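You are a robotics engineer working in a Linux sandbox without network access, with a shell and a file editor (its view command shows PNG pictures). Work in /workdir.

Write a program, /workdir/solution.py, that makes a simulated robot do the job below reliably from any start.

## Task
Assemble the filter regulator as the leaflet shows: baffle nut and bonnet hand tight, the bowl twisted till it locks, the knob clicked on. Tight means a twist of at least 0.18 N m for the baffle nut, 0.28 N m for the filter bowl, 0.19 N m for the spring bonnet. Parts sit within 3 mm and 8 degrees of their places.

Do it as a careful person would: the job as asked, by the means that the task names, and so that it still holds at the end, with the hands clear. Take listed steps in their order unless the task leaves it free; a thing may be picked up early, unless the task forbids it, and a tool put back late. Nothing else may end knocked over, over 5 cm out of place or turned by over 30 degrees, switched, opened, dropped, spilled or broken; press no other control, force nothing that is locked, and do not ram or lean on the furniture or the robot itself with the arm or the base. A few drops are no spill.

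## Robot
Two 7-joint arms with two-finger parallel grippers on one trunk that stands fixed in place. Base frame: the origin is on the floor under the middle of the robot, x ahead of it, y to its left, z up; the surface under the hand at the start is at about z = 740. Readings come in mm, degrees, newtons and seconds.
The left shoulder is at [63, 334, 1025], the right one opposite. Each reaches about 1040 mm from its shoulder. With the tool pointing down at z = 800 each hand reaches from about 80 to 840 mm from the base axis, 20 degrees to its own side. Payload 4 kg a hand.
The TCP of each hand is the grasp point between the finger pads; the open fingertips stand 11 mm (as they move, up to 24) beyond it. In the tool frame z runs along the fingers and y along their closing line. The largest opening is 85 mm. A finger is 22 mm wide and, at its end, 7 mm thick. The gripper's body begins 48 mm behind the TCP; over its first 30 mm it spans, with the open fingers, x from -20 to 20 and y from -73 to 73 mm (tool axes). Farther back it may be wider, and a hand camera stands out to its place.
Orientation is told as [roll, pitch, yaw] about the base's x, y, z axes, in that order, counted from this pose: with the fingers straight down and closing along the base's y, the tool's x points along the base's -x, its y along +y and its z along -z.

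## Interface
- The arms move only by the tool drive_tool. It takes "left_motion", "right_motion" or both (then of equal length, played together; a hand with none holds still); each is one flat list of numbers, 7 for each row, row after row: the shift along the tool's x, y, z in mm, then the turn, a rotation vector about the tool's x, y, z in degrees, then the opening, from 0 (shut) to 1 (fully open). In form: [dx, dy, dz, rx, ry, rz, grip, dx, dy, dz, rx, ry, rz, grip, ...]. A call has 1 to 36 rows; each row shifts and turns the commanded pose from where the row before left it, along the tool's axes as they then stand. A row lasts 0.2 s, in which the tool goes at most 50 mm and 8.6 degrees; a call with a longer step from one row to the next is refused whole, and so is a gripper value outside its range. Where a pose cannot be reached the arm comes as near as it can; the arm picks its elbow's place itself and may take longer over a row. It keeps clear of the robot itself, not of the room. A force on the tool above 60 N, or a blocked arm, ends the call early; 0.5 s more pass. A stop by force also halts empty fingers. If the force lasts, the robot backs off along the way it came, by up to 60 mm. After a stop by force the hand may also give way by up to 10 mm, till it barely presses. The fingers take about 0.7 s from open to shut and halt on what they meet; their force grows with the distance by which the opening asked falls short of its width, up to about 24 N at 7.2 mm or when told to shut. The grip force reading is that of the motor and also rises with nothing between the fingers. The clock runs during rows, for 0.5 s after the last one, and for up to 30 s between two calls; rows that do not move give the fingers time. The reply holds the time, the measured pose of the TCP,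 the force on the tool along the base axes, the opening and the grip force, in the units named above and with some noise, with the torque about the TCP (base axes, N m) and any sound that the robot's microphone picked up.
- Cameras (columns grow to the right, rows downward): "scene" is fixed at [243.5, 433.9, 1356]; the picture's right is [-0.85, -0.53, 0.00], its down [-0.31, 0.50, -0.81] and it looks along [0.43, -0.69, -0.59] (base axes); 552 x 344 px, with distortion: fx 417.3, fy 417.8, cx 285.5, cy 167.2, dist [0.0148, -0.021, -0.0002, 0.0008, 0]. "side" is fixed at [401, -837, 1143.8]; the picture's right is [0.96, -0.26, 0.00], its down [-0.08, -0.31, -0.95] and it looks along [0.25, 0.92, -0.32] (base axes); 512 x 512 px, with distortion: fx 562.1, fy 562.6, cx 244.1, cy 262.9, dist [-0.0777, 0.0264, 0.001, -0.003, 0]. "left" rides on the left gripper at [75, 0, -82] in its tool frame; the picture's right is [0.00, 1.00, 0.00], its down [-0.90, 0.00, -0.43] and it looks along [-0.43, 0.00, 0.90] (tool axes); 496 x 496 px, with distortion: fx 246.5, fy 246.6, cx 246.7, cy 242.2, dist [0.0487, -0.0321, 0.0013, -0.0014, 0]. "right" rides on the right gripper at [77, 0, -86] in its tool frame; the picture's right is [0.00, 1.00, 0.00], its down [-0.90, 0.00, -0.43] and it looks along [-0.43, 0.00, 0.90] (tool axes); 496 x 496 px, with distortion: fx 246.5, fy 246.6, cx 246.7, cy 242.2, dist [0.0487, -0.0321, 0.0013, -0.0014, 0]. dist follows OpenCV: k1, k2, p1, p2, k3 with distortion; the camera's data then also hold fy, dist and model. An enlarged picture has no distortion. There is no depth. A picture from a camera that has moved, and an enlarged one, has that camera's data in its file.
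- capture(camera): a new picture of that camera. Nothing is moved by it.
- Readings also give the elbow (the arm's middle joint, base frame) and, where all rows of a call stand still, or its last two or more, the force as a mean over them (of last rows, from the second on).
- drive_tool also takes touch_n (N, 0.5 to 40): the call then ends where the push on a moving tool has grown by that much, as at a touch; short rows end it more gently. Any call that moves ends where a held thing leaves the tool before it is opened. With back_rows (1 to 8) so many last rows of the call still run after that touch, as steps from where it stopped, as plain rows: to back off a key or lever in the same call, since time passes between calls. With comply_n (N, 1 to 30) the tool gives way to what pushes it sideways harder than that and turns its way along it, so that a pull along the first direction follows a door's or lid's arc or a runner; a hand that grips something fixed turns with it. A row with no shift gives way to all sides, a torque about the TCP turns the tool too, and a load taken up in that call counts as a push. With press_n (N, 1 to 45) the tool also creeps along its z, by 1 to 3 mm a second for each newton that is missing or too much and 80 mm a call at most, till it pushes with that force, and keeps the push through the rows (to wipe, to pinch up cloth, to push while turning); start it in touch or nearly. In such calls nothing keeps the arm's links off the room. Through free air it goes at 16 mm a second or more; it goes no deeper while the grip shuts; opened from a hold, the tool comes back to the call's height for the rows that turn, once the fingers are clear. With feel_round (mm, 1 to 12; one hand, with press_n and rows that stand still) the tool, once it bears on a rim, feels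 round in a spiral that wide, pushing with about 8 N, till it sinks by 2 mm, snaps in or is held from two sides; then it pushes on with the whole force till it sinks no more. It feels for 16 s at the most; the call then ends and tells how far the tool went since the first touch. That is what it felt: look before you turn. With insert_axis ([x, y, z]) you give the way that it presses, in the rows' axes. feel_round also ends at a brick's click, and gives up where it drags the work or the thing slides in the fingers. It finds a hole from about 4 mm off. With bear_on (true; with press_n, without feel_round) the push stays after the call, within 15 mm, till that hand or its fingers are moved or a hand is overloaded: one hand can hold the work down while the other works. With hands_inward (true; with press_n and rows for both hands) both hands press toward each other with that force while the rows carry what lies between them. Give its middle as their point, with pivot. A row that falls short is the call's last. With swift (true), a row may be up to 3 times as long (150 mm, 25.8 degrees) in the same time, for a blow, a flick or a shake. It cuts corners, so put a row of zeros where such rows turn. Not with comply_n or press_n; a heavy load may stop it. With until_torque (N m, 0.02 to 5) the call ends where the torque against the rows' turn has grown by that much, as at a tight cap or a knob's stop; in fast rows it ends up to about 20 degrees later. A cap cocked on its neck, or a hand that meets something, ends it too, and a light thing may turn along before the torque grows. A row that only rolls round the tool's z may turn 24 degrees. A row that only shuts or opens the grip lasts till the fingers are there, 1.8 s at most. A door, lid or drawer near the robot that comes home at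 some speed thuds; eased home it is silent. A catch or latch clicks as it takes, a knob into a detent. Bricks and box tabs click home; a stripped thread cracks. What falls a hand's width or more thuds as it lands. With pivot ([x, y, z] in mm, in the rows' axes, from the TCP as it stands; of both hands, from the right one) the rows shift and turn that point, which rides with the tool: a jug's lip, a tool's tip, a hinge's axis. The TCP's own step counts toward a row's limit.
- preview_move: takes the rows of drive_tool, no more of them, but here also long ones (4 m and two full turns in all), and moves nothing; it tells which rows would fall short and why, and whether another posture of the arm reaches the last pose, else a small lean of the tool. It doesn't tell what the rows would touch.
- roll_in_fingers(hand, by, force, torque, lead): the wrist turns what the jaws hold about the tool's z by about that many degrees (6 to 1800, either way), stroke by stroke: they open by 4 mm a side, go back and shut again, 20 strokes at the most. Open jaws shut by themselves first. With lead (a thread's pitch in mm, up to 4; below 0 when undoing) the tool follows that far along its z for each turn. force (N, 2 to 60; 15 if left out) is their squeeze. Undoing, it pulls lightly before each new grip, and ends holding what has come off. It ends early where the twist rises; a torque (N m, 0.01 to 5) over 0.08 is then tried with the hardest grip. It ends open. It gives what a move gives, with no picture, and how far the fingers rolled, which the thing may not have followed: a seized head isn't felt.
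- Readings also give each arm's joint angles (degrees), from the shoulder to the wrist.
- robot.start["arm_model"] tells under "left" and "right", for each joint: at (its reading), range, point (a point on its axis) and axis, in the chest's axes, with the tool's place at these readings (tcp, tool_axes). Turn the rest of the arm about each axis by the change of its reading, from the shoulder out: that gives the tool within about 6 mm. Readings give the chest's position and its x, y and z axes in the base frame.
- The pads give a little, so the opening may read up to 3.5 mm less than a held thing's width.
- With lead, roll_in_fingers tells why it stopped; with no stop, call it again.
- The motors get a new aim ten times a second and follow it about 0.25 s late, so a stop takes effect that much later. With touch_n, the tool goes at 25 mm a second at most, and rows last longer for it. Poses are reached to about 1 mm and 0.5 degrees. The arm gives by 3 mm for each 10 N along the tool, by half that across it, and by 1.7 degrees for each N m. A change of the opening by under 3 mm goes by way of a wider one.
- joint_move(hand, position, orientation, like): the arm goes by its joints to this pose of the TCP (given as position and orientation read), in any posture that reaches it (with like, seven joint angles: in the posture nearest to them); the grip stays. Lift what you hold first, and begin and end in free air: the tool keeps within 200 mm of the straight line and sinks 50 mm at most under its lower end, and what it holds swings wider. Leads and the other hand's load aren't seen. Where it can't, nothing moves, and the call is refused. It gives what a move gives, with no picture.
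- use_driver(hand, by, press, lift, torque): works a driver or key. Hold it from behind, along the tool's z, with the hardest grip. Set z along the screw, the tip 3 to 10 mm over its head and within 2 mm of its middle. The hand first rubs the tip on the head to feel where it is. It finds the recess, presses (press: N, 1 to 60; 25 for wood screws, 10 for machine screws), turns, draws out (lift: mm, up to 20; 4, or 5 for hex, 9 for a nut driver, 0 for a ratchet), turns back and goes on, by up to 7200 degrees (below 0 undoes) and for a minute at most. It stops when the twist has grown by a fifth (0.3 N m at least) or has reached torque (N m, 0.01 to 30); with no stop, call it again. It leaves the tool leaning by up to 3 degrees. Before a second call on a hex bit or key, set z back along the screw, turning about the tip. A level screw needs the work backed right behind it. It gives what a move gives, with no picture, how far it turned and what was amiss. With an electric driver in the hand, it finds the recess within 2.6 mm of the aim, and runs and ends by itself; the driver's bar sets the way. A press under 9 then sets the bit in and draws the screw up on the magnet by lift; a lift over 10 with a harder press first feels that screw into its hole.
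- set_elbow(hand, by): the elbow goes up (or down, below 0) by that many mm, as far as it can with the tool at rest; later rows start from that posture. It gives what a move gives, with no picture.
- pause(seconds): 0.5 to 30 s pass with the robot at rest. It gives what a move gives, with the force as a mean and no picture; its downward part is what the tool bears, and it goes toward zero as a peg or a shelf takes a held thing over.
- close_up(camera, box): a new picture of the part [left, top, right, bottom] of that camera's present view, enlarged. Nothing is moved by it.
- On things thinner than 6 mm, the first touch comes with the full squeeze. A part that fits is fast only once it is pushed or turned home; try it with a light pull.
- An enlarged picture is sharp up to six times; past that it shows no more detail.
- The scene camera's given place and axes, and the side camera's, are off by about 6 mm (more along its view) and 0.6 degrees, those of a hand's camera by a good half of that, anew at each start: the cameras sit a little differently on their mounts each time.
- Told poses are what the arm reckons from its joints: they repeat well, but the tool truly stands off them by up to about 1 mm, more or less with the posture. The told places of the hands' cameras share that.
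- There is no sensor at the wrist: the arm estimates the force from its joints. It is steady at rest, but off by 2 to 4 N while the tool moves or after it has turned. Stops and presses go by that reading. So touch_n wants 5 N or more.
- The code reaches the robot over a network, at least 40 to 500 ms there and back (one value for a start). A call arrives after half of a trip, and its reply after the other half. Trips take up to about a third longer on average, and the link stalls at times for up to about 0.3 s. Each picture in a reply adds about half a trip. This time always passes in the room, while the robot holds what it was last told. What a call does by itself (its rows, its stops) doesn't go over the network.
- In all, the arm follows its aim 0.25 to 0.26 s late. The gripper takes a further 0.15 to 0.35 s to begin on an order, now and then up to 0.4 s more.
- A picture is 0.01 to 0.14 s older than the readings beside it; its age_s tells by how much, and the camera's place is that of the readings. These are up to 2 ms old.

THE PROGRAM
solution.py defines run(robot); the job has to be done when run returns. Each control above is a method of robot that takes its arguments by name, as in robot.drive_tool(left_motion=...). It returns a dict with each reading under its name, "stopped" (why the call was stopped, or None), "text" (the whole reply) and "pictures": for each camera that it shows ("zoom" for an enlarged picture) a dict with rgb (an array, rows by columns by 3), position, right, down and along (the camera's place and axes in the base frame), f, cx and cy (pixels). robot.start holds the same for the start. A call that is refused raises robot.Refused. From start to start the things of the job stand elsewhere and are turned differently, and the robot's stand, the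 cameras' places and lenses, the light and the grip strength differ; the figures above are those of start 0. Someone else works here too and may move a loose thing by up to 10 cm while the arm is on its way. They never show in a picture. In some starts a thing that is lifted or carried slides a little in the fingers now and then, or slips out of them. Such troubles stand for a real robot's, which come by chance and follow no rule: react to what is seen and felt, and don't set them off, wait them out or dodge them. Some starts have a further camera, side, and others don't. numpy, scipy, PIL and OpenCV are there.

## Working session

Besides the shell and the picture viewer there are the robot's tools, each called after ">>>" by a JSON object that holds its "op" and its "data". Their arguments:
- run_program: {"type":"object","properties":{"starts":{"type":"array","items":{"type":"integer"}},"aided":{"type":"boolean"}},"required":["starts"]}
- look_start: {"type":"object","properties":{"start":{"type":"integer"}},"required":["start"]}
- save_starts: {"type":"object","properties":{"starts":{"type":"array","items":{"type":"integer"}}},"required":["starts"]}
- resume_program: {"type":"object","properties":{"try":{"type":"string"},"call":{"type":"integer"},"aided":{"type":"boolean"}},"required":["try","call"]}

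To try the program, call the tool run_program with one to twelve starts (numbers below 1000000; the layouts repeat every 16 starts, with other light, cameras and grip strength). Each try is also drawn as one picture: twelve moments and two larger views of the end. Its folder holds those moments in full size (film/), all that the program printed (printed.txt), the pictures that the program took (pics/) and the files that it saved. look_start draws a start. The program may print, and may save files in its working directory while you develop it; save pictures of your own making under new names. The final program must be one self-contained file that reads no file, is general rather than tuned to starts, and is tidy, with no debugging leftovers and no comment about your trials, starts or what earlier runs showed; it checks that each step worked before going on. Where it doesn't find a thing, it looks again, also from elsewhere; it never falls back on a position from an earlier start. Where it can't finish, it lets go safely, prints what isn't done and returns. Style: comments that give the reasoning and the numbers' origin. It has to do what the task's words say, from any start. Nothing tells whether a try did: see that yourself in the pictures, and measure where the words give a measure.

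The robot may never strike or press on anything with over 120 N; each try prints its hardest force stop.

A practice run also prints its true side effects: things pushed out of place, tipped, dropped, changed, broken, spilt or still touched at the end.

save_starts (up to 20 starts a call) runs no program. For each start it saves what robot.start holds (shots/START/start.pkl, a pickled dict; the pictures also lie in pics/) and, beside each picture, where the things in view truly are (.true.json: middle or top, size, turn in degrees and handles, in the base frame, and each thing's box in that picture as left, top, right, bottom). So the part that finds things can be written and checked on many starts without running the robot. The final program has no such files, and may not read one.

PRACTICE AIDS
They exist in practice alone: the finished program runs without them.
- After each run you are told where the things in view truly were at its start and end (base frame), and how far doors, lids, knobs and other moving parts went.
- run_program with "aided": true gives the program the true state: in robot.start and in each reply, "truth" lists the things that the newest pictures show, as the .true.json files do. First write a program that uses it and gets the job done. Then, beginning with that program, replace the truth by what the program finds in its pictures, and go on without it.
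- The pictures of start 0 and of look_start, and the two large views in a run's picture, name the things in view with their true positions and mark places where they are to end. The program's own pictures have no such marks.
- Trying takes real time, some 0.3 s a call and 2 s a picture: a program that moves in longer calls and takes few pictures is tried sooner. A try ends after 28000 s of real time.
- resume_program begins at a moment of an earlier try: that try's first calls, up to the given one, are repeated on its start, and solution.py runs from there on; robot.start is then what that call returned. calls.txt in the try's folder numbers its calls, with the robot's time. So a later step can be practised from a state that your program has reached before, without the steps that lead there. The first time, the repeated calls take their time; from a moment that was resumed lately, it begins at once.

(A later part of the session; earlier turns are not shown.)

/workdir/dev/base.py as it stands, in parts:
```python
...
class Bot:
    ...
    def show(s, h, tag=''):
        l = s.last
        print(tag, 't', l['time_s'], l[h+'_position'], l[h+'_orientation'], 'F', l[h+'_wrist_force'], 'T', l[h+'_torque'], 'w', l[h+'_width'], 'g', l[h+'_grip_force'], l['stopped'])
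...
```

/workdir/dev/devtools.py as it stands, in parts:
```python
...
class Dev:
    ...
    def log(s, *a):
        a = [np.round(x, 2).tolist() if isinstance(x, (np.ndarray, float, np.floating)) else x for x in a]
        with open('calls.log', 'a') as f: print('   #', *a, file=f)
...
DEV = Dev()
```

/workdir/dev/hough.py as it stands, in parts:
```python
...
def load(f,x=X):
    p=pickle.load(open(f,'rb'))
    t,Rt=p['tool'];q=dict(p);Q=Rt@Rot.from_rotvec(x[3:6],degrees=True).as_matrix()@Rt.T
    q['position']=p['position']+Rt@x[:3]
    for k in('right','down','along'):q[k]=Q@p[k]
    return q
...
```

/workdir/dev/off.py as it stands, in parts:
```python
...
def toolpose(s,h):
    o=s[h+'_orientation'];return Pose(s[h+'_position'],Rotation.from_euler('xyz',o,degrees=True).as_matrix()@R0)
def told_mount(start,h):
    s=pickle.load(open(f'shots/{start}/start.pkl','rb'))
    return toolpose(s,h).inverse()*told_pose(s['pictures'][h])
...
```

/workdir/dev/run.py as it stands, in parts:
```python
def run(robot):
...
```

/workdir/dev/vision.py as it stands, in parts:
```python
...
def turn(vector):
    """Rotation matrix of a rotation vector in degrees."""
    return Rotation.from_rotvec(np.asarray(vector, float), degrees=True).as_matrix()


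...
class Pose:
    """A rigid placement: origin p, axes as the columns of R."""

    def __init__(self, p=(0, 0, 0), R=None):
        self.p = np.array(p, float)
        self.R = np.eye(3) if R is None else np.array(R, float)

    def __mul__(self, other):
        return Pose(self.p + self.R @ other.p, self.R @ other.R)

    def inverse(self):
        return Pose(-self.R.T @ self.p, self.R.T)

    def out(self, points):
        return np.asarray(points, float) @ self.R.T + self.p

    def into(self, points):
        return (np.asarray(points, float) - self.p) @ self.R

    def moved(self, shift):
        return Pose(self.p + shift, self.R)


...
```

View /workdir/pics/m1.png

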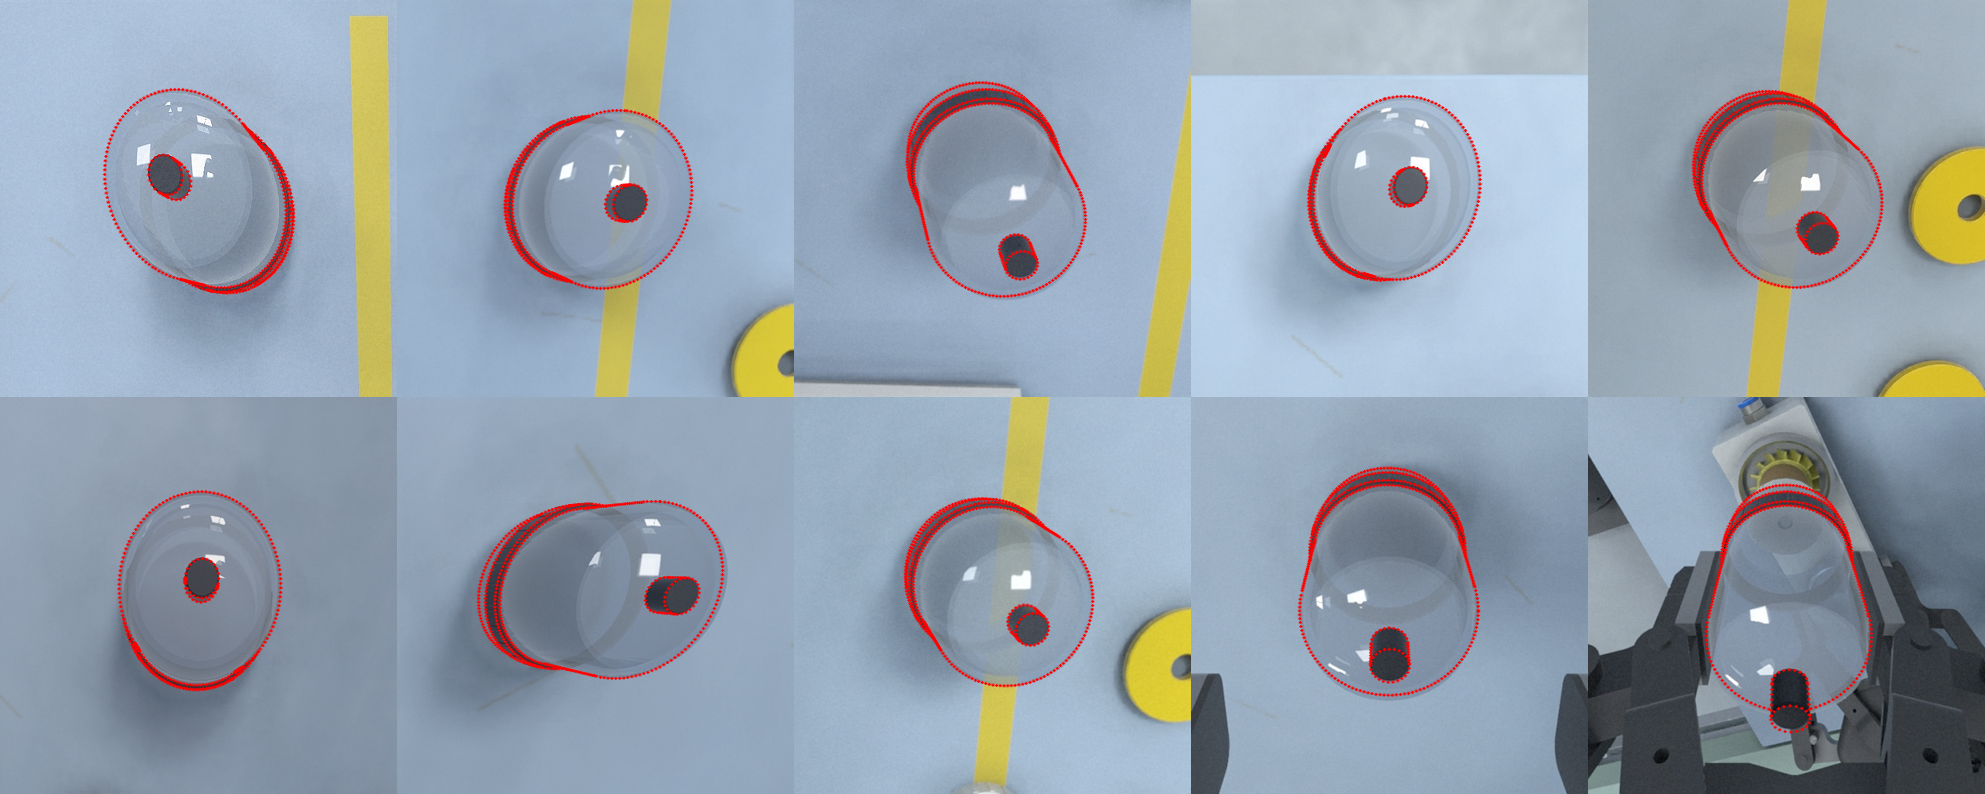

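```bash
mkdir -p /workdir/src && cd /workdir/src && cat > 1_geometry.py <<'EOF'
"""Assembles the filter regulator.

Both hand cameras survey the bench. The head is moved to where both arms reach it, lengthwise across
the robot. Each part is found by its colour, measured by fitting its outline to a close-up, and set on in
the leaflet's order. For the three parts that are twisted, one hand holds the head while the other turns.
Every move starts from a fresh survey, so whatever has shifted or fallen is picked up where it now is.

Lengths are in mm and angles in degrees. The sizes of the parts and the gripper were measured in close-ups.
"""
import cv2
import numpy as np
from scipy.ndimage import maximum_filter, maximum_filter1d
from scipy.spatial import cKDTree
from scipy.spatial.transform import Rotation

X, Y, Z = np.eye(3)


class Mishap(Exception):
    """A move did not go as planned: let go safely, look again and choose anew."""


# ---------------------------------------------------------------- geometry

def turn(vector):
    """Rotation matrix of a rotation vector in degrees."""
    return Rotation.from_rotvec(np.asarray(vector, float), degrees=True).as_matrix()


def turn_of(matrix):
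    return Rotation.from_matrix(matrix).as_rotvec(degrees=True)


def unit(v):
    return v / (np.linalg.norm(v, axis=-1, keepdims=True) + 1e-12)


def bearing(v):
    return np.degrees(np.arctan2(v[1], v[0]))


def across(v):
    """Length of the level part of a vector."""
    return np.hypot(v[..., 0], v[..., 1])


def grid(step, *reach):
    """All points of a regular grid around the origin."""
    axes = [np.arange(-np.ceil(r / step), np.ceil(r / step) + 1) * step for r in reach]
    return np.stack(np.meshgrid(*axes, indexing="ij"), -1).reshape(-1, len(reach))


def line(a, b, gap):
    """Points along a line, and its direction at each."""
    a, b = np.array(a, float), np.array(b, float)
    n = max(2, int(np.linalg.norm(b - a) / gap))
    return a + (np.arange(n)[:, None] + 0.5) / n * (b - a), np.tile(unit(b - a), (n, 1))


def circle(radius, height, gap):
    """Points round a level circle, and its direction at each."""
    a = np.linspace(0, 2 * np.pi, max(16, int(2 * np.pi * radius / gap)), endpoint=False)
    return (np.stack([radius * np.cos(a), radius * np.sin(a), height + 0 * a], 1),
            np.stack([-np.sin(a), np.cos(a), 0 * a], 1))


def joined(curves):
    return tuple(np.vstack([curve[k] for curve in curves] + [np.zeros((0, 3))]) for k in (0, 1))


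class Pose:
    """A rigid placement: origin p, axes as the columns of R."""

    def __init__(self, p=(0, 0, 0), R=None):
        self.p = np.array(p, float)
        self.R = np.eye(3) if R is None else np.array(R, float)

    def __mul__(self, other):
        return Pose(self.p + self.R @ other.p, self.R @ other.R)

    def inverse(self):
        return Pose(-self.R.T @ self.p, self.R.T)

    def out(self, points):
        return np.asarray(points, float) @ self.R.T + self.p

    def into(self, points):
        return (np.asarray(points, float) - self.p) @ self.R

    def moved(self, shift):
        return Pose(self.p + shift, self.R)

    def at_height(self, z):
        return Pose([*self.p[:2], z], self.R)

    def nudged(self, x):
        """Shifted by x[:3] and turned about its own origin by x[3:6], both in the outer frame."""
        return Pose(self.p + x[:3], turn(x[3:6]) @ self.R)


# Each shape tells which points are inside it, and which edges it would show to an eye (both in its own frame).
# The inside is shrunk by a quarter millimetre so that a surface does not hide its own edges.

class Turned:
    """A solid of revolution, from its outline (radius, height); rims and flanks are the edges that show."""
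    CELL = 0.1

    def __init__(self, outline, rims=None, flanks=None):
        self.rims = [v for v in outline if v[0] > 0] if rims is None else rims
        self.flanks = [(a, b) for a, b in zip(outline, outline[1:]) if b[1] - a[1] > 2] if flanks is None else flanks
        self.low = min(z for _, z in outline) - 1
        cells = np.round((np.array(outline, float) - [0, self.low]) / self.CELL).astype(np.int32)
        mask = cv2.fillPoly(np.zeros(cells.max(0)[::-1] + 10, np.uint8), [cells], 1)
        self.mask = cv2.erode(mask, np.ones((5, 5), np.uint8)) > 0

    def inside(self, P):
        i = np.clip((P[..., 2] - self.low) / self.CELL, 0, self.mask.shape[0] - 1).astype(int)
        j = np.minimum(across(P) / self.CELL, self.mask.shape[1] - 1).astype(int)
        return self.mask[i, j]

    def edges(self, eye, gap):
        curves = [circle(r, z, gap) for r, z in self.rims]
        for (r0, z0), (r1, z1) in self.flanks:
            # A cone's outline lies where the line of sight grazes it.
            c = (r0 + (r1 - r0) * (eye[2] - z0) / (z1 - z0)) / max(across(eye), 1e-6)
            if abs(c) < 0.98:
                for a in np.arctan2(eye[1], eye[0]) + np.array([-1, 1]) * np.arccos(c):
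                    way = np.array([np.cos(a), np.sin(a), 0])
                    curves.append(line(r0 * way + z0 * Z, r1 * way + z1 * Z, gap))
        return joined(curves)


class Dome:
    """The upper half of a flattened ball."""

    def __init__(self, radius, height):
        self.radius, self.squash = radius, np.array([1, 1, height / radius])

    def inside(self, P):
        return (P[..., 2] > 0) & (np.linalg.norm(P / self.squash, axis=-1) < self.radius - 0.25)

    def edges(self, eye, gap):
        # Unflattened, the outline is a circle square to the line of sight.
        eye = eye / self.squash
        near = self.radius / np.linalg.norm(eye)
        side = unit(np.cross(eye, [0.01, 0.02, 1]))
        axes = np.stack([side, np.cross(unit(eye), side), unit(eye)])
        P, T = (v @ axes * self.squash for v in circle(self.radius * np.sqrt(1 - near ** 2), self.radius * near, gap))
        return P[P[:, 2] > 0], unit(T[P[:, 2] > 0])


class Block:
    """A box between two corners; lines are the edges that show."""

    def __init__(self, a, b, lines=()):
        self.low, self.high, self.lines = np.minimum(a, b), np.maximum(a, b), lines

    def inside(self, P):
        return ((P > self.low + 0.25) & (P < self.high - 0.25)).all(-1)

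    def edges(self, eye, gap):
        return joined([line(a, b, gap) for a, b in self.lines])


class Body:
    """Several shapes, each given alone or with its offset."""

    def __init__(self, *pieces):
        pieces = [piece if isinstance(piece, tuple) else (piece, (0, 0, 0)) for piece in pieces]
        self.pieces = [(shape, np.array(offset, float)) for shape, offset in pieces]

    def inside(self, P):
        return np.any([shape.inside(P - offset) for shape, offset in self.pieces], 0)

    def edges(self, eye, gap):
        curves = [(shape.edges(eye - offset, gap), offset) for shape, offset in self.pieces]
        return joined([(P + offset, T) for (P, T), offset in curves])


EOF
cat > 2_vision.py <<'EOF'
# ---------------------------------------------------------------- seeing

# Colours as (brightness, red over green, blue over yellow) in natural logs, less those of the blue bench top,
# which cancels the light and the camera's cast: the mean and the tolerance of each.
PAINTS = {
    "bench": ((0.0, 0.0, 0.0), (0.4, 0.045, 0.08)),
    "glass": ((-0.15, 0.05, -0.08), (0.3, 0.04, 0.06)),
    "grey": ((0.1, 0.09, -0.15), (0.3, 0.045, 0.07)),
    "white": ((0.27, 0.13, -0.2), (0.22, 0.06, 0.09)),
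    "lime": ((-0.2, 0.15, -1.0), (0.35, 0.08, 0.25)),
    "brown": ((-0.55, 0.33, -0.65), (0.4, 0.08, 0.2)),
    "brass": ((-0.45, 0.22, -0.68), (0.45, 0.07, 0.18)),
    "dusky": ((-1.0, 0.15, -0.35), (0.4, 0.1, 0.25)),
    "black": ((-1.45, 0.09, -0.06), (0.5, 0.12, 0.18)),
    "green": ((-0.75, -0.47, -0.3), (0.45, 0.2, 0.2)),
    "blue": ((-0.5, -0.38, 0.7), (0.4, 0.2, 0.25)),
}


def likeness(tint, paint):
    mean, tolerance = np.float32(PAINTS[paint])
    return np.exp(-0.5 * (((tint - mean) / tolerance) ** 2).sum(-1))


def sample(image, uv):
    """The image, interpolated at pixel places of any shape (cv2.remap wants them in short rows)."""
    flat = uv.reshape(-1, 2).astype(np.float32)
    n = len(flat)
    flat = np.vstack([flat, np.zeros((1024 - n % 1024, 2), np.float32)]).reshape(-1, 1024, 2)
    out = cv2.remap(image, flat, None, cv2.INTER_LINEAR, borderMode=cv2.BORDER_REPLICATE)
    return out.reshape(-1, *image.shape[2:])[:n].reshape(uv.shape[:-1] + image.shape[2:])


def told_pose(picture):
    u, _, vt = np.linalg.svd(np.stack([picture[k] for k in ("right", "down", "along")], 1))
    return Pose(picture["position"], u @ vt)


class View:
    """A hand camera's picture, with the poses of the tool and of the camera (eye)."""

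    def __init__(self, picture, tool, mount):
        self.tool, self.eye = tool, tool * mount
        self.f = np.array([picture["f"], picture.get("fy", picture["f"])], float)
        self.centre = np.array([picture["cx"], picture["cy"]], float)
        self.dist = picture.get("dist")
        self.rgb = rgb = picture["rgb"].astype(np.float32)
        self.size = np.array(rgb.shape[1::-1])
        # The square root evens out the grain between dark and bright, so one threshold serves for all edges.
        tone = cv2.GaussianBlur(np.sqrt(rgb + 4), (0, 0), 0.9)
        self.gx, self.gy = cv2.Sobel(tone, -1, 1, 0) / 8, cv2.Sobel(tone, -1, 0, 1) / 8
        self.grain = float(np.percentile(np.linalg.norm(self.gx[::2, ::2], axis=2), 40)) + 0.01
        r, g, b = np.moveaxis(np.log(cv2.GaussianBlur(rgb, (0, 0), 0.6) + 8), -1, 0)
        self.tint = np.stack([(r + g + b) / 3, r - g, b - (r + g) / 2], -1)

    def balance(self, bench):
        """Take the bench's colour off the tints; its brightness comes from this picture, if enough of it shows."""
        self.tint -= np.float32(bench)
        weight = likeness(self.tint * np.float32([0.3, 1, 1]), "bench")
        self.tint[..., 0] -= (weight * self.tint[..., 0]).sum() / (weight.sum() + 0.02 * weight.size)

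    def project(self, P, eye=None):
        q = (eye or self.eye).into(P)
        xy = q[..., :2] / np.maximum(q[..., 2:], 1.0)
        if self.dist is not None:
            k1, k2, p1, p2, k3 = self.dist
            x, y = xy[..., 0], xy[..., 1]
            r2 = np.minimum(x * x + y * y, 2.5)  # beyond the picture's corners the polynomial would fold back
            g = 1 + r2 * (k1 + r2 * (k2 + r2 * k3))
            xy = np.stack([x * g + 2 * p1 * x * y + p2 * (r2 + 2 * x * x),
                           y * g + p1 * (r2 + 2 * y * y) + 2 * p2 * x * y], -1)
        return self.centre + self.f * xy

    def within(self, uv, margin=0):
        return ((uv >= margin) & (uv <= self.size - 1 - margin)).all(-1)

    def scale(self, point):
        """Pixels a millimetre at that point."""
        return self.f[0] / max(self.eye.into(point)[2], 10)

    def gradient(self, uv, normal):
        return sample(self.gx, uv) * normal[..., :1] + sample(self.gy, uv) * normal[..., 1:]


RAY_STEPS = np.r_[0.7:8:0.7, 8:40:1.5, 40:130:3.0]


def in_sight(view, eye, P, solids):
    """Which points are in the picture and not behind any of the solids (shape, pose)."""
    seen = view.within(view.project(P, eye), 4)
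    rays = P[seen, None] + RAY_STEPS[:, None] * unit(eye.p - P[seen])[:, None]
    seen[seen] = ~np.any([shape.inside(pose.into(rays)).any(1) for shape, pose in solids], 0)
    return seen


def seen_edges(view, eye, shape, pose, others):
    """A shape's visible edge points in its own frame, their pixels and the directions across them."""
    P, T = shape.edges(pose.into(eye.p), max(0.5, 4 / view.scale(pose.p)))
    seen = in_sight(view, eye, pose.out(P), [(shape, pose), *others])
    P, T = P[seen], T[seen]
    uv = view.project(pose.out(P), eye)
    return P, uv, unit(view.project(pose.out(P + 0.05 * T), eye) - uv)[:, ::-1] * [1, -1]


def search(view, shape, pose, others, shifts):
    """The best of the shifted poses, by how much of the outline lies on edges, and that share."""
    P, _, normal = seen_edges(view, view.eye, shape, pose, others)
    if len(P) < 20:
        return pose, 0.0
    some = np.linspace(0, len(P) - 1, min(len(P), 300)).astype(int)
    P, normal = pose.out(P[some]), normal[some]
    scores = []
    for chunk in np.array_split(shifts, len(shifts) // 500 + 1):
        uv = view.project(P + chunk[:, None])
        strength = np.linalg.norm(view.gradient(uv, normal[None]), axis=-1) * view.within(uv)
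        scores.extend(np.tanh(strength / (8 * view.grain)).mean(1))
    return pose.moved(shifts[np.argmax(scores)]), max(scores)


def nearest_edges(view, uv, normal, span):
    """How far along each normal the nearest clear edge lies (pixels), and how far it can be trusted."""
    s = np.arange(-np.ceil(span) - 1, np.ceil(span) + 1.1, 0.5)
    strip, along = uv[:, None] + s[:, None] * normal[:, None], normal[:, None, ::-1] * [1, -1]
    m = np.linalg.norm(sum(view.gradient(strip + k * along, normal[:, None]) for k in (-1.5, 0, 1.5)), axis=-1) / 3
    mid = m[:, 1:-1]
    trust = np.clip((mid / view.grain - 1.8) / 4, 0, 1) * (mid >= m[:, :-2]) * (mid > m[:, 2:])
    i, k = np.arange(len(uv)), np.argmax(trust * mid ** 0.25 * np.exp(-(s[1:-1] / span) ** 2), 1)
    a, b, c = m[i, k], m[i, k + 1], m[i, k + 2]
    return s[k + 1] + 0.25 * np.clip((a - c) / np.minimum(a - 2 * b + c, -1e-9), -1, 1), trust[i, k]


def refine(scene, x, spread):
    """Adjust x till the outlines of scene(x), a list of (view, eye, shape, pose, others), lie on the edges.

    spread tells how far each unknown may be off. Returns x and the share of the outlines that was matched.
    """
    first = x = np.array(x, float)
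    prior = 1 / np.asarray(spread, float) ** 2
    for span in (0.9, 0.6, 0.4, 0.3):  # edges are sought ever nearer to the outline
        terms = []
        for view, eye, shape, pose, others in scene(x):
            P, uv, normal = seen_edges(view, eye, shape, pose, others)
            pixels = max(1.5, span * view.scale(pose.p))
            offset, trust = nearest_edges(view, uv, normal, pixels)
            terms.append((P, uv + offset[:, None] * normal, normal / (0.3 * pixels), trust))

        def misfit(x):
            return np.concatenate([((view.project(pose.out(P), eye) - goal) * normal).sum(1)
                                   for (view, eye, _, pose, _), (P, goal, normal, _) in zip(scene(x), terms)])
        trust, r = np.concatenate([term[3] for term in terms]), misfit(x)
        J = np.stack([(misfit(x + 0.01 * e) - r) / 0.01 for e in np.eye(len(x))], 1)
        step = np.zeros(len(x))
        for _ in range(6):  # reweighting drops the points that caught a wrong edge
            w = trust / (1 + (r + J @ step) ** 2) ** 2
            step = np.linalg.solve((J.T * w) @ J + np.diag(prior), -(J.T * w) @ r - prior * (x - first))
        x = x + step
    matched = (np.abs(r + J @ step) < 1.5) & (trust > 0.1)
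    return x, matched.mean() if len(matched) > 20 else 0.0


def fit(view, shape, guess, others=(), reach=(4, 4, 0), lift=0.02, tilt=0.01, yaws=(0,)):
    """The pose of a shape near a guess, and the share of its outline that was matched.

    It is sought within reach of the guess and at the yaws; lift and tilt tell how free its height and lean are.
    """
    shifts = grid(max(0.35 if not reach[2] else 0.6, 2 / view.scale(guess.p)), *reach)
    rough = max((search(view, shape, guess.nudged([0, 0, 0, 0, 0, yaw]), others, shifts) for yaw in yaws),
                key=lambda found: found[1])[0]
    x, share = refine(lambda x: [(view, view.eye, shape, rough.nudged(x), others)], np.zeros(6),
                      [3, 3, lift, tilt, tilt, 2 if len(yaws) > 1 else 0.01])
    return rough.nudged(x), share


def paint_match(view, part, pose, others=()):
    """How well the visible faces of a part at that pose have its colours."""
    matches = []
    for paint, (r0, z0), (r1, z1) in part.faces:
        P = pose.out(np.vstack([circle(r0 + k * (r1 - r0), z0 + k * (z1 - z0), 2)[0] for k in (0, 0.5, 1)]))
        P = P[in_sight(view, view.eye, P, [(part.shape, pose), *others])]
        if len(P) > 8:
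            matches.append(likeness(sample(view.tint, view.project(P)), paint).mean())
    return float(np.mean(matches)) if matches else 0.0


EOF
cat > 3_parts.py <<'EOF'
# ---------------------------------------------------------------- the parts

class Part:
    """A thing of the job. Its frame stands on the middle of its foot, z up.

    columns   upright cylinders (x, y, radius, top) that enclose it, for keeping clear of it
    faces     painted bands (paint, from, to) along its outline, for telling it from others
    signs     level rings (paint, inner radius, outer radius, height) by which a survey finds it
    grip, tip the width that the fingers take, and the height of their tips on it
    Heights of its foot above the bench as it goes on, at socket (x along the head):
    clear     the top of what it passes over    mouth   where it has to be centred
    rest      where the fingers let go          seat    where it ends
    twist     the twist that makes it tight (N m), with the pitch of its thread, or none for a twist lock
    """

    def __init__(self, name, shape, columns, faces, signs=None, grip=0, tip=0, socket=0,
                 clear=0, mouth=0, rest=0, seat=0, twist=0, pitch=0):
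        self.name, self.shape, self.faces, self.grip, self.tip = name, shape, faces, grip, tip
        self.columns = np.array([(0, 0, *column)[-4:] for column in columns], float)
        self.radius, self.height = self.columns[:, 2:].max(0)
        self.signs = signs or [(paint, a[0], b[0], a[1]) for paint, a, b in faces if a[1] == b[1] > 0]
        self.socket, self.clear, self.mouth, self.rest, self.seat = socket, clear, mouth, rest, seat
        self.twist, self.pitch = twist, pitch
        self.foot = np.vstack([circle(r, 0, 6)[0] + [x, y, 0] for x, y, r, _ in self.columns])


STUD, BOSS = -40.0, 40.0  # the two sockets, along the head's x
TOP = 36.0  # of the head's block

HEAD = Part(
    "head",
    Body(Block((-74, -28, 0), (74, 28, TOP - 0.3),
               [((-72, s * 28, TOP - 0.4), (72, s * 28, TOP - 0.4)) for s in (-1, 1)]
               + [((s * 74, -26, TOP - 0.4), (s * 74, 26, TOP - 0.4)) for s in (-1, 1)]),
         (Turned([(23.4, TOP - 1), (27.5, TOP - 1), (27.5, 44.3), (24.9, 44.3), (23.4, 42.8)],
                 [(27.5, 44.3), (24.9, 44.3), (23.4, 42.8), (23.4, TOP), (27.5, TOP)], []), STUD * X),
         (Turned([(0, TOP - 1), (3, TOP - 1), (3, 85.8), (2.1, 87), (0, 87)],
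                 [(2.1, 87)], [((3, TOP + 2), (3, 85.5))]), STUD * X),
         (Turned([(19, TOP - 1), (21.9, TOP - 1), (21.9, 45.2), (20.1, 46.1), (19, 45)],
                 [(21.9, 45.2), (20.1, 46.1), (19, 45), (19, TOP), (6.8, TOP)], []), BOSS * X)),
    [(x, 0, 28, TOP) for x in (-20, 0, 20, 46)] + [(x, y, 11, TOP) for x in (-65, 65) for y in (-19, 0, 19)]
    + [(x, 0, 9, 28) for x in (-78, 78)] + [(STUD, 0, 28, 45), (STUD, 0, 3, 87), (BOSS, 0, 22, 46)],
    [], grip=56, tip=10)

RING = Part(
    "swirl ring",
    Turned([(3.5, 0), (15, 0), (15, 8.5), (8.3, 8.5), (8.3, 11.5), (6.8, 13), (3.5, 13)],
           [(15, 8.5), (8.3, 11.5), (6.8, 13), (3.5, 13), (8.3, 8.5)], []),
    [(19, 13)], [("lime", (9, 8.5), (14, 8.5))],
    grip=37, tip=2.5, socket=STUD, clear=87, mouth=87, rest=43.5, seat=36)  # the fingertips stay above the collar

ELEMENT = Part(
    "filter element",
    Turned([(8.9, 0), (12.9, 0), (12.9, 32), (8.9, 32)], [(12.9, 0), (12.9, 31.8), (8.9, 32)]),
    [(13, 32)], [("brown", (9.7, 32), (12.2, 32))],
    grip=25.6, tip=12, socket=STUD, clear=87, mouth=49, rest=44.5, seat=44.5)

NUT = Part(
    "baffle nut",
    Turned([(3.3, 0), (17, 0), (17, 10), (3.3, 10)], flanks=[]),
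    [(17.5, 10)], [("white", (5, 10), (15, 10))],
    grip=33.3, tip=1.5, socket=STUD, clear=87, mouth=87, rest=82, seat=76.7, twist=0.18, pitch=1)

BOWL = Part(
    "filter bowl",
    Body(Turned([(0, 0), (23, 0), (23, 9), (24.2, 9), (24.2, 18), (23, 18.8), (23, 56.5), (0, 56.5)],
                [(23, 0), (24.2, 9), (24.2, 18), (23, 18.8)], [((24.2, 9), (24.2, 18)), ((23, 20), (23, 56))]),
         (Dome(23, 16.3), 56.5 * Z), Turned([(0, 72.5), (4.35, 72.5), (4.35, 81.5), (0, 81.5)])),
    [(24.5, 64), (17, 73), (5, 82)], [("black", (1, 81.5), (3, 81.5))], [("black", 0, 3, 80), ("glass", 9, 17, 68)],
    grip=45.6, tip=28, socket=STUD, clear=87, mouth=44.3, rest=37, seat=36, twist=0.28)

POPPET = Part(
    "valve poppet",
    Turned([(0, 0), (6, 0), (6, 5.5), (5.6, 6.8), (3, 7.6), (3, 17.3), (2.3, 18), (0, 18)],
           [(6, 0), (5.9, 5.5), (3, 7.6), (3, 17.3), (2.3, 18)]),
    [(6, 18)], [("brass", (0.5, 18), (1.6, 18)), ("black", (3.8, 7.4), (5, 7))], [("dusky", 0, 4, 9)],
    grip=6, tip=9, socket=BOSS, clear=46, mouth=TOP, rest=29, seat=18)  # the fingertips stay above the block

DIAPHRAGM = Part(
    "diaphragm",
    Turned([(0, 0), (18.5, 0), (18.5, 2), (13, 2), (13, 3.2), (5.5, 3.2), (5.5, 14.5), (4, 17), (0, 17)],
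           [(18.5, 0), (18.5, 2), (13, 3.1), (4, 17)], [((5.5, 4), (5.5, 14.5))]),
    [(18.5, 4), (5.5, 17)], [("black", (14.5, 2), (17, 2)), ("brass", (7, 3.2), (12, 3.2))],
    grip=10.8, tip=8.5, socket=BOSS, clear=46, mouth=46, rest=36, seat=36)

SPRING = Part(
    "range spring",
    Turned([(6.7, 0), (9.3, 0), (9.3, 31), (6.7, 31)], [(9.3, 1.3), (9.3, 30.7), (6.7, 30.7)], [((9.2, 1), (9.2, 30))]),
    [(9.5, 32)], [("green", (7.4, 31), (8.6, 31))],
    grip=18.6, tip=14, socket=BOSS, clear=53, mouth=53, rest=39.7, seat=39.7)

BONNET = Part(
    "spring bonnet",
    Turned([(0, 0), (25, 0), (25, 13), (15, 22), (14, 40), (5, 40), (5, 50), (4, 51), (0, 51)]),
    [(25.5, 14), (20, 22), (15, 40), (5, 51)], [("black", (23, 15), (17, 20.3)), ("black", (7, 40), (12, 40))],
    [("black", 0, 21, 18)],
    grip=29, tip=23.5, socket=BOSS, clear=72, mouth=46, rest=41, seat=36, twist=0.19, pitch=2)

KNOB = Part(
    "setting knob",
    Turned([(0, 0), (16, 0), (16, 20), (14, 22), (0, 22)]),
    [(16.5, 22)], [("blue", (1, 22), (12, 22))],
    grip=32.3, tip=5, socket=BOSS, clear=87, mouth=87, rest=76, seat=76)

PARTS = [RING, ELEMENT, NUT, BOWL, POPPET, DIAPHRAGM, SPRING, BONNET, KNOB]  # in the leaflet's order


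EOF
cat > 4_hand.py <<'EOF'
# ---------------------------------------------------------------- a hand

DOWN = np.diag([-1.0, 1.0, -1.0])  # the tool's axes at an orientation of zero


def upright(position, yaw):
    return Pose(position, turn([0, 0, yaw]) @ DOWN)


def tip_reach(width):
    """How far the fingertips stand beyond the TCP: 11 mm when open, more as they swing in on their 57 mm links."""
    return 11 + 0.96 * (np.sqrt(57.15 ** 2 - (width / 2 - 4.9) ** 2) - 43)


def fingers(width):
    """The fingers as a camera sees them, in the tool frame: the pads with their edges, and the links behind."""
    h, tip = width / 2 + (0.3 if width > 84 else 0.0), tip_reach(width)
    pieces = []
    for s in (-1, 1):
        lines = [((11, s * (h + d), tip - 36), (11, s * (h + d), tip - 7)) for d in (1.55, 6.65)]
        lines += [((-11, s * h, tip - 30), (-11, s * h, tip - 7)), ((-5, s * h, tip), (5, s * h, tip)),
                  ((11, s * (h + 2), tip - 37.6), (11, s * (h + 6), tip - 37.6)),
                  ((11, s * (h + 1), tip - 3.35), (11, s * (h + 6), tip - 3.35))]
        pieces += [Block((-11, s * h, tip - 37.6), (11, s * (h + 6.65), tip), lines),
                   Block((-7, s * (h + 6), tip - 60), (7, s * (h + 13), tip - 9)),
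                   Block((-19, s * (h + 2), tip - 90), (13, s * (h + 25), tip - 41))]
    return Body(*pieces)


def hull(width):
    """Points on the outside of the gripper, its camera and the wrist, in the tool frame, for keeping clear."""
    h, tip = width / 2, tip_reach(width)
    # Stations (half thickness, y, z) up the back of a finger, and up its inner link.
    back = [(11, h, tip), (11, h + 7, tip), (11, h + 7, tip - 9), (8, h + 13, tip - 10), (8, h + 14, tip - 32),
            (20, h + 15, tip - 38), (14, h + 32, tip - 45), (14, 66, -62), (14, 70, -90)]
    inner = [(11, h, tip), (11, h, tip - 36), (20, h, tip - 38), (20, 0, -58)]
    rails = np.vstack([line(a, b, 5)[0] for run in (back, inner) for a, b in zip(run, run[1:])] + [back])
    points = [rails * [k, s, 1] for k in (-1, -0.5, 0, 0.5, 1) for s in (-1, 1)]
    points += [circle(radius, z, 10)[0] for radius, z in ((25, -62), (38, -72), (38, -100), (47, -140), (47, -180))]
    points += [grid(10, 20, 20, 20) + [82, 0, -92], grid(10, 10, 20, 20) + [-55, 0, -102]]  # camera; plug box
    return np.vstack(points)


class Hand:
    """One arm with its gripper and camera."""

    def __init__(self, robot, side, readings):
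        self.robot, self.side, self.readings = robot, side, readings
        self.sign = 1 if side == "left" else -1
        self.aim = self.pose  # the commanded pose, from which the rows count
        self.opening = 85.0
        self.load = self.held = None  # the part in the fingers, and its pose in the tool frame
        self.heard = ""
        self.lens = robot.start["pictures"][side]
        self.told_mount = self.mount = self.pose.inverse() * told_pose(self.lens)
        self.bench = None  # the bench's colour to this camera
        model = robot.start["arm_model"][side]
        shoulder, elbow, wrist = np.array(model["point"])[[1, 3, 5]]
        self.shoulder = robot.start["chest position"] + shoulder @ np.array(robot.start["chest axes"])
        # The wrist is kept 15 mm short of the stretched arm, where its joints still answer small moves.
        self.span = np.linalg.norm(elbow - shoulder) + np.linalg.norm(wrist - elbow) - 15
        self.length = np.linalg.norm(model["tcp"] - wrist)

    def read(self, name):
        return self.readings[f"{self.side}_{name}"]

    @property
    def pose(self):
        turned = Rotation.from_euler("xyz", self.read("orientation"), degrees=True).as_matrix()
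        return Pose(self.read("position"), turned @ DOWN)

    @property
    def width(self):
        return self.read("width")

    @property
    def torque(self):
        """Grows as something resists a clockwise turn."""
        return self.read("torque")[2]

    def slack(self, tcp, R):
        """How much farther the arm could stretch with the tool there."""
        return self.span - np.linalg.norm(tcp - self.length * R[:, 2] - self.shoulder, axis=-1)

    def call(self, name, **arguments):
        try:
            reply = getattr(self.robot, name)(**arguments)
        except self.robot.Refused as refusal:
            raise Mishap(f"{name} was refused: {refusal}") from None
        self.readings.update(reply)
        self.heard += str(reply.get("heard", ""))
        DEV.call(self, name, arguments, reply)  # DEV
        return reply

    def follow(self, poses, **options):
        """Drive through the poses, one row each. True if it ended early at a touch that was asked for."""
        for i in range(0, len(poses), 36):
            rows, at = [], self.aim
            for pose in poses[i:i + 36]:
                step, at = at.inverse() * pose, pose
                rows += [*np.round(step.p, 3), *turn_of(step.R), self.opening / 85]
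            reply = self.call("drive_tool", **{f"{self.side}_motion": [float(v) for v in rows]}, **options)
            miss = self.pose.p - at.p
            astray = np.linalg.norm(miss) > 3 or np.linalg.norm(turn_of(self.pose.R @ at.R.T)) > 3
            # The commanded pose can't be read; drawing the estimate toward the measured pose stops it drifting.
            self.aim = self.pose if reply["stopped"] or astray or "press_n" in options else at.moved(0.3 * miss)
            if self.load and abs(self.width - self.load.grip) > 0.3 * self.load.grip + 1.5:
                lost, self.load = self.load, None
                raise Mishap(f"the {lost.name} slipped out of the fingers")
            if reply["stopped"]:
                if "touch_n" in options and "as much as was asked" in reply["stopped"]:
                    return True
                raise Mishap(reply["stopped"])
            if np.linalg.norm(miss) > 10 and "press_n" not in options:
                raise Mishap(f"the {self.side} hand fell short of its aim")
        return False

    def between(self, a, b, step):
        """Poses from a to b, rolling the way that keeps the last joint in its range.

        That range is centred on a yaw of about 110 degrees toward the arm's own side.
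        """
        ends = []
        for pose in (a, b):
            yaw = bearing([pose.R[1, 1] - pose.R[0, 0], -pose.R[0, 1] - pose.R[1, 0]])
            yaw = (yaw - 110 * self.sign + 180) % 360 - 180 + 110 * self.sign
            ends.append(np.r_[pose.p, turn_of(pose.R @ upright(pose.p, yaw).R.T), yaw])
        way = ends[1] - ends[0]
        n = int(np.ceil(max(1, np.linalg.norm(way[:3]) / step, np.linalg.norm(way[3:]) / 7.5)))  # a row turns 8.6 at most
        return [upright(w[:3], w[6]).nudged(np.r_[0, 0, 0, w[3:6]]) for w in np.linspace(*ends, n + 1)[1:]]

    def move(self, *goals, step=40.0, **options):
        """Go through the goals at step mm a row, and come to rest."""
        poses, at = [], self.aim
        for goal in goals:
            poses += self.between(at, goal, step)
            at = goal
        return self.follow(poses + [at], **options)

    def shift(self, by, **options):
        return self.move(self.aim.moved(by), **options)

    def twist(self, by, step, **options):
        """Roll clockwise about the tool's own axis, and rest long enough for a steady torque."""
        poses = [self.aim * Pose(R=turn(a * Z)) for a in np.linspace(0, by, int(np.ceil(abs(by) / step)) + 1)[1:]]
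        self.follow(poses + poses[-1:] * 2, **options)

    def press(self, newtons, seconds):
        self.follow([self.aim] * round(seconds / 0.2), press_n=newtons)

    def set_opening(self, opening):
        self.opening = float(np.clip(opening, 0, 85))
        self.follow([self.aim] * 2)

    def release(self, by=8):
        self.load = None
        self.set_opening(self.width + by)

    def view(self, picture):
        view = View(picture, told_pose(picture) * self.told_mount.inverse(), self.mount)
        if self.bench is not None:
            view.balance(self.bench)
        return view

    def capture(self):
        return self.view(self.call("capture", camera=self.side)["pictures"][self.side])

    def close_up(self, points, margin):
        """An enlarged picture of the points with a margin round them; it is sharp up to six times."""
        camera = View(self.lens, self.pose, self.mount)
        points = np.atleast_2d(points)
        uv, pad = camera.project(points), margin * camera.scale(points.mean(0))
        low, high = uv.min(0) - pad, uv.max(0) + pad
        half = np.clip((high - low).max() / 2, camera.size.min() / 12, camera.size.min() / 2)
        middle = np.clip((low + high) / 2, half, camera.size - half)
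        box = [int(v) for v in (*(middle - half), *(middle + half))]
        return self.view(self.call("close_up", camera=self.side, box=box)["pictures"]["zoom"])

    def in_view(self):
        """The fingers and their load, as solids that hide what is behind them."""
        return [(fingers(self.width), self.pose)] + ([(self.load.shape, self.pose * self.held)] if self.load else [])

    def find_own_fingers(self):
        """Correct the camera's place from the open fingers: the told one is off by up to a centimetre."""
        view, shape = self.capture(), fingers(self.width)
        shifts = grid(0.7, 5, 5, 12) * [1, 1, 1.5] @ view.eye.R.T  # most of the error lies along the view
        seen, _ = search(view, shape, view.tool, [], shifts)
        rough = self.mount = self.mount.moved(-view.tool.into(seen.p))
        views = [self.close_up(self.pose.out([[11, s * 50, -27], [-11, s * 42, 11]]), 6) for s in (-1, 1)]

        def scene(x):
            return [(view, view.tool * rough.nudged(x), shape, view.tool, []) for view in views]
        # The pads' edges lie 1.5 mm apart, so several starts are tried against catching the wrong one.
        starts = [(0, 0, 0), (1, 0, 0), (-1, 0, 0), (1, 0, -1.5), (-1, 0, 1.5)]
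        x, share = max((refine(scene, (*start, 0, 0, 0), [3, 3, 3, 0.01, 0.01, 0.3]) for start in starts),
                       key=lambda found: found[1])
        DEV.log("fingers", self.side, rough.nudged(x).p - self.told_mount.p, x[3:], share)  # DEV
        self.mount = rough.nudged(x) if share > 0.6 else self.told_mount
        return share > 0.6


EOF
```

```text
(no output)
```

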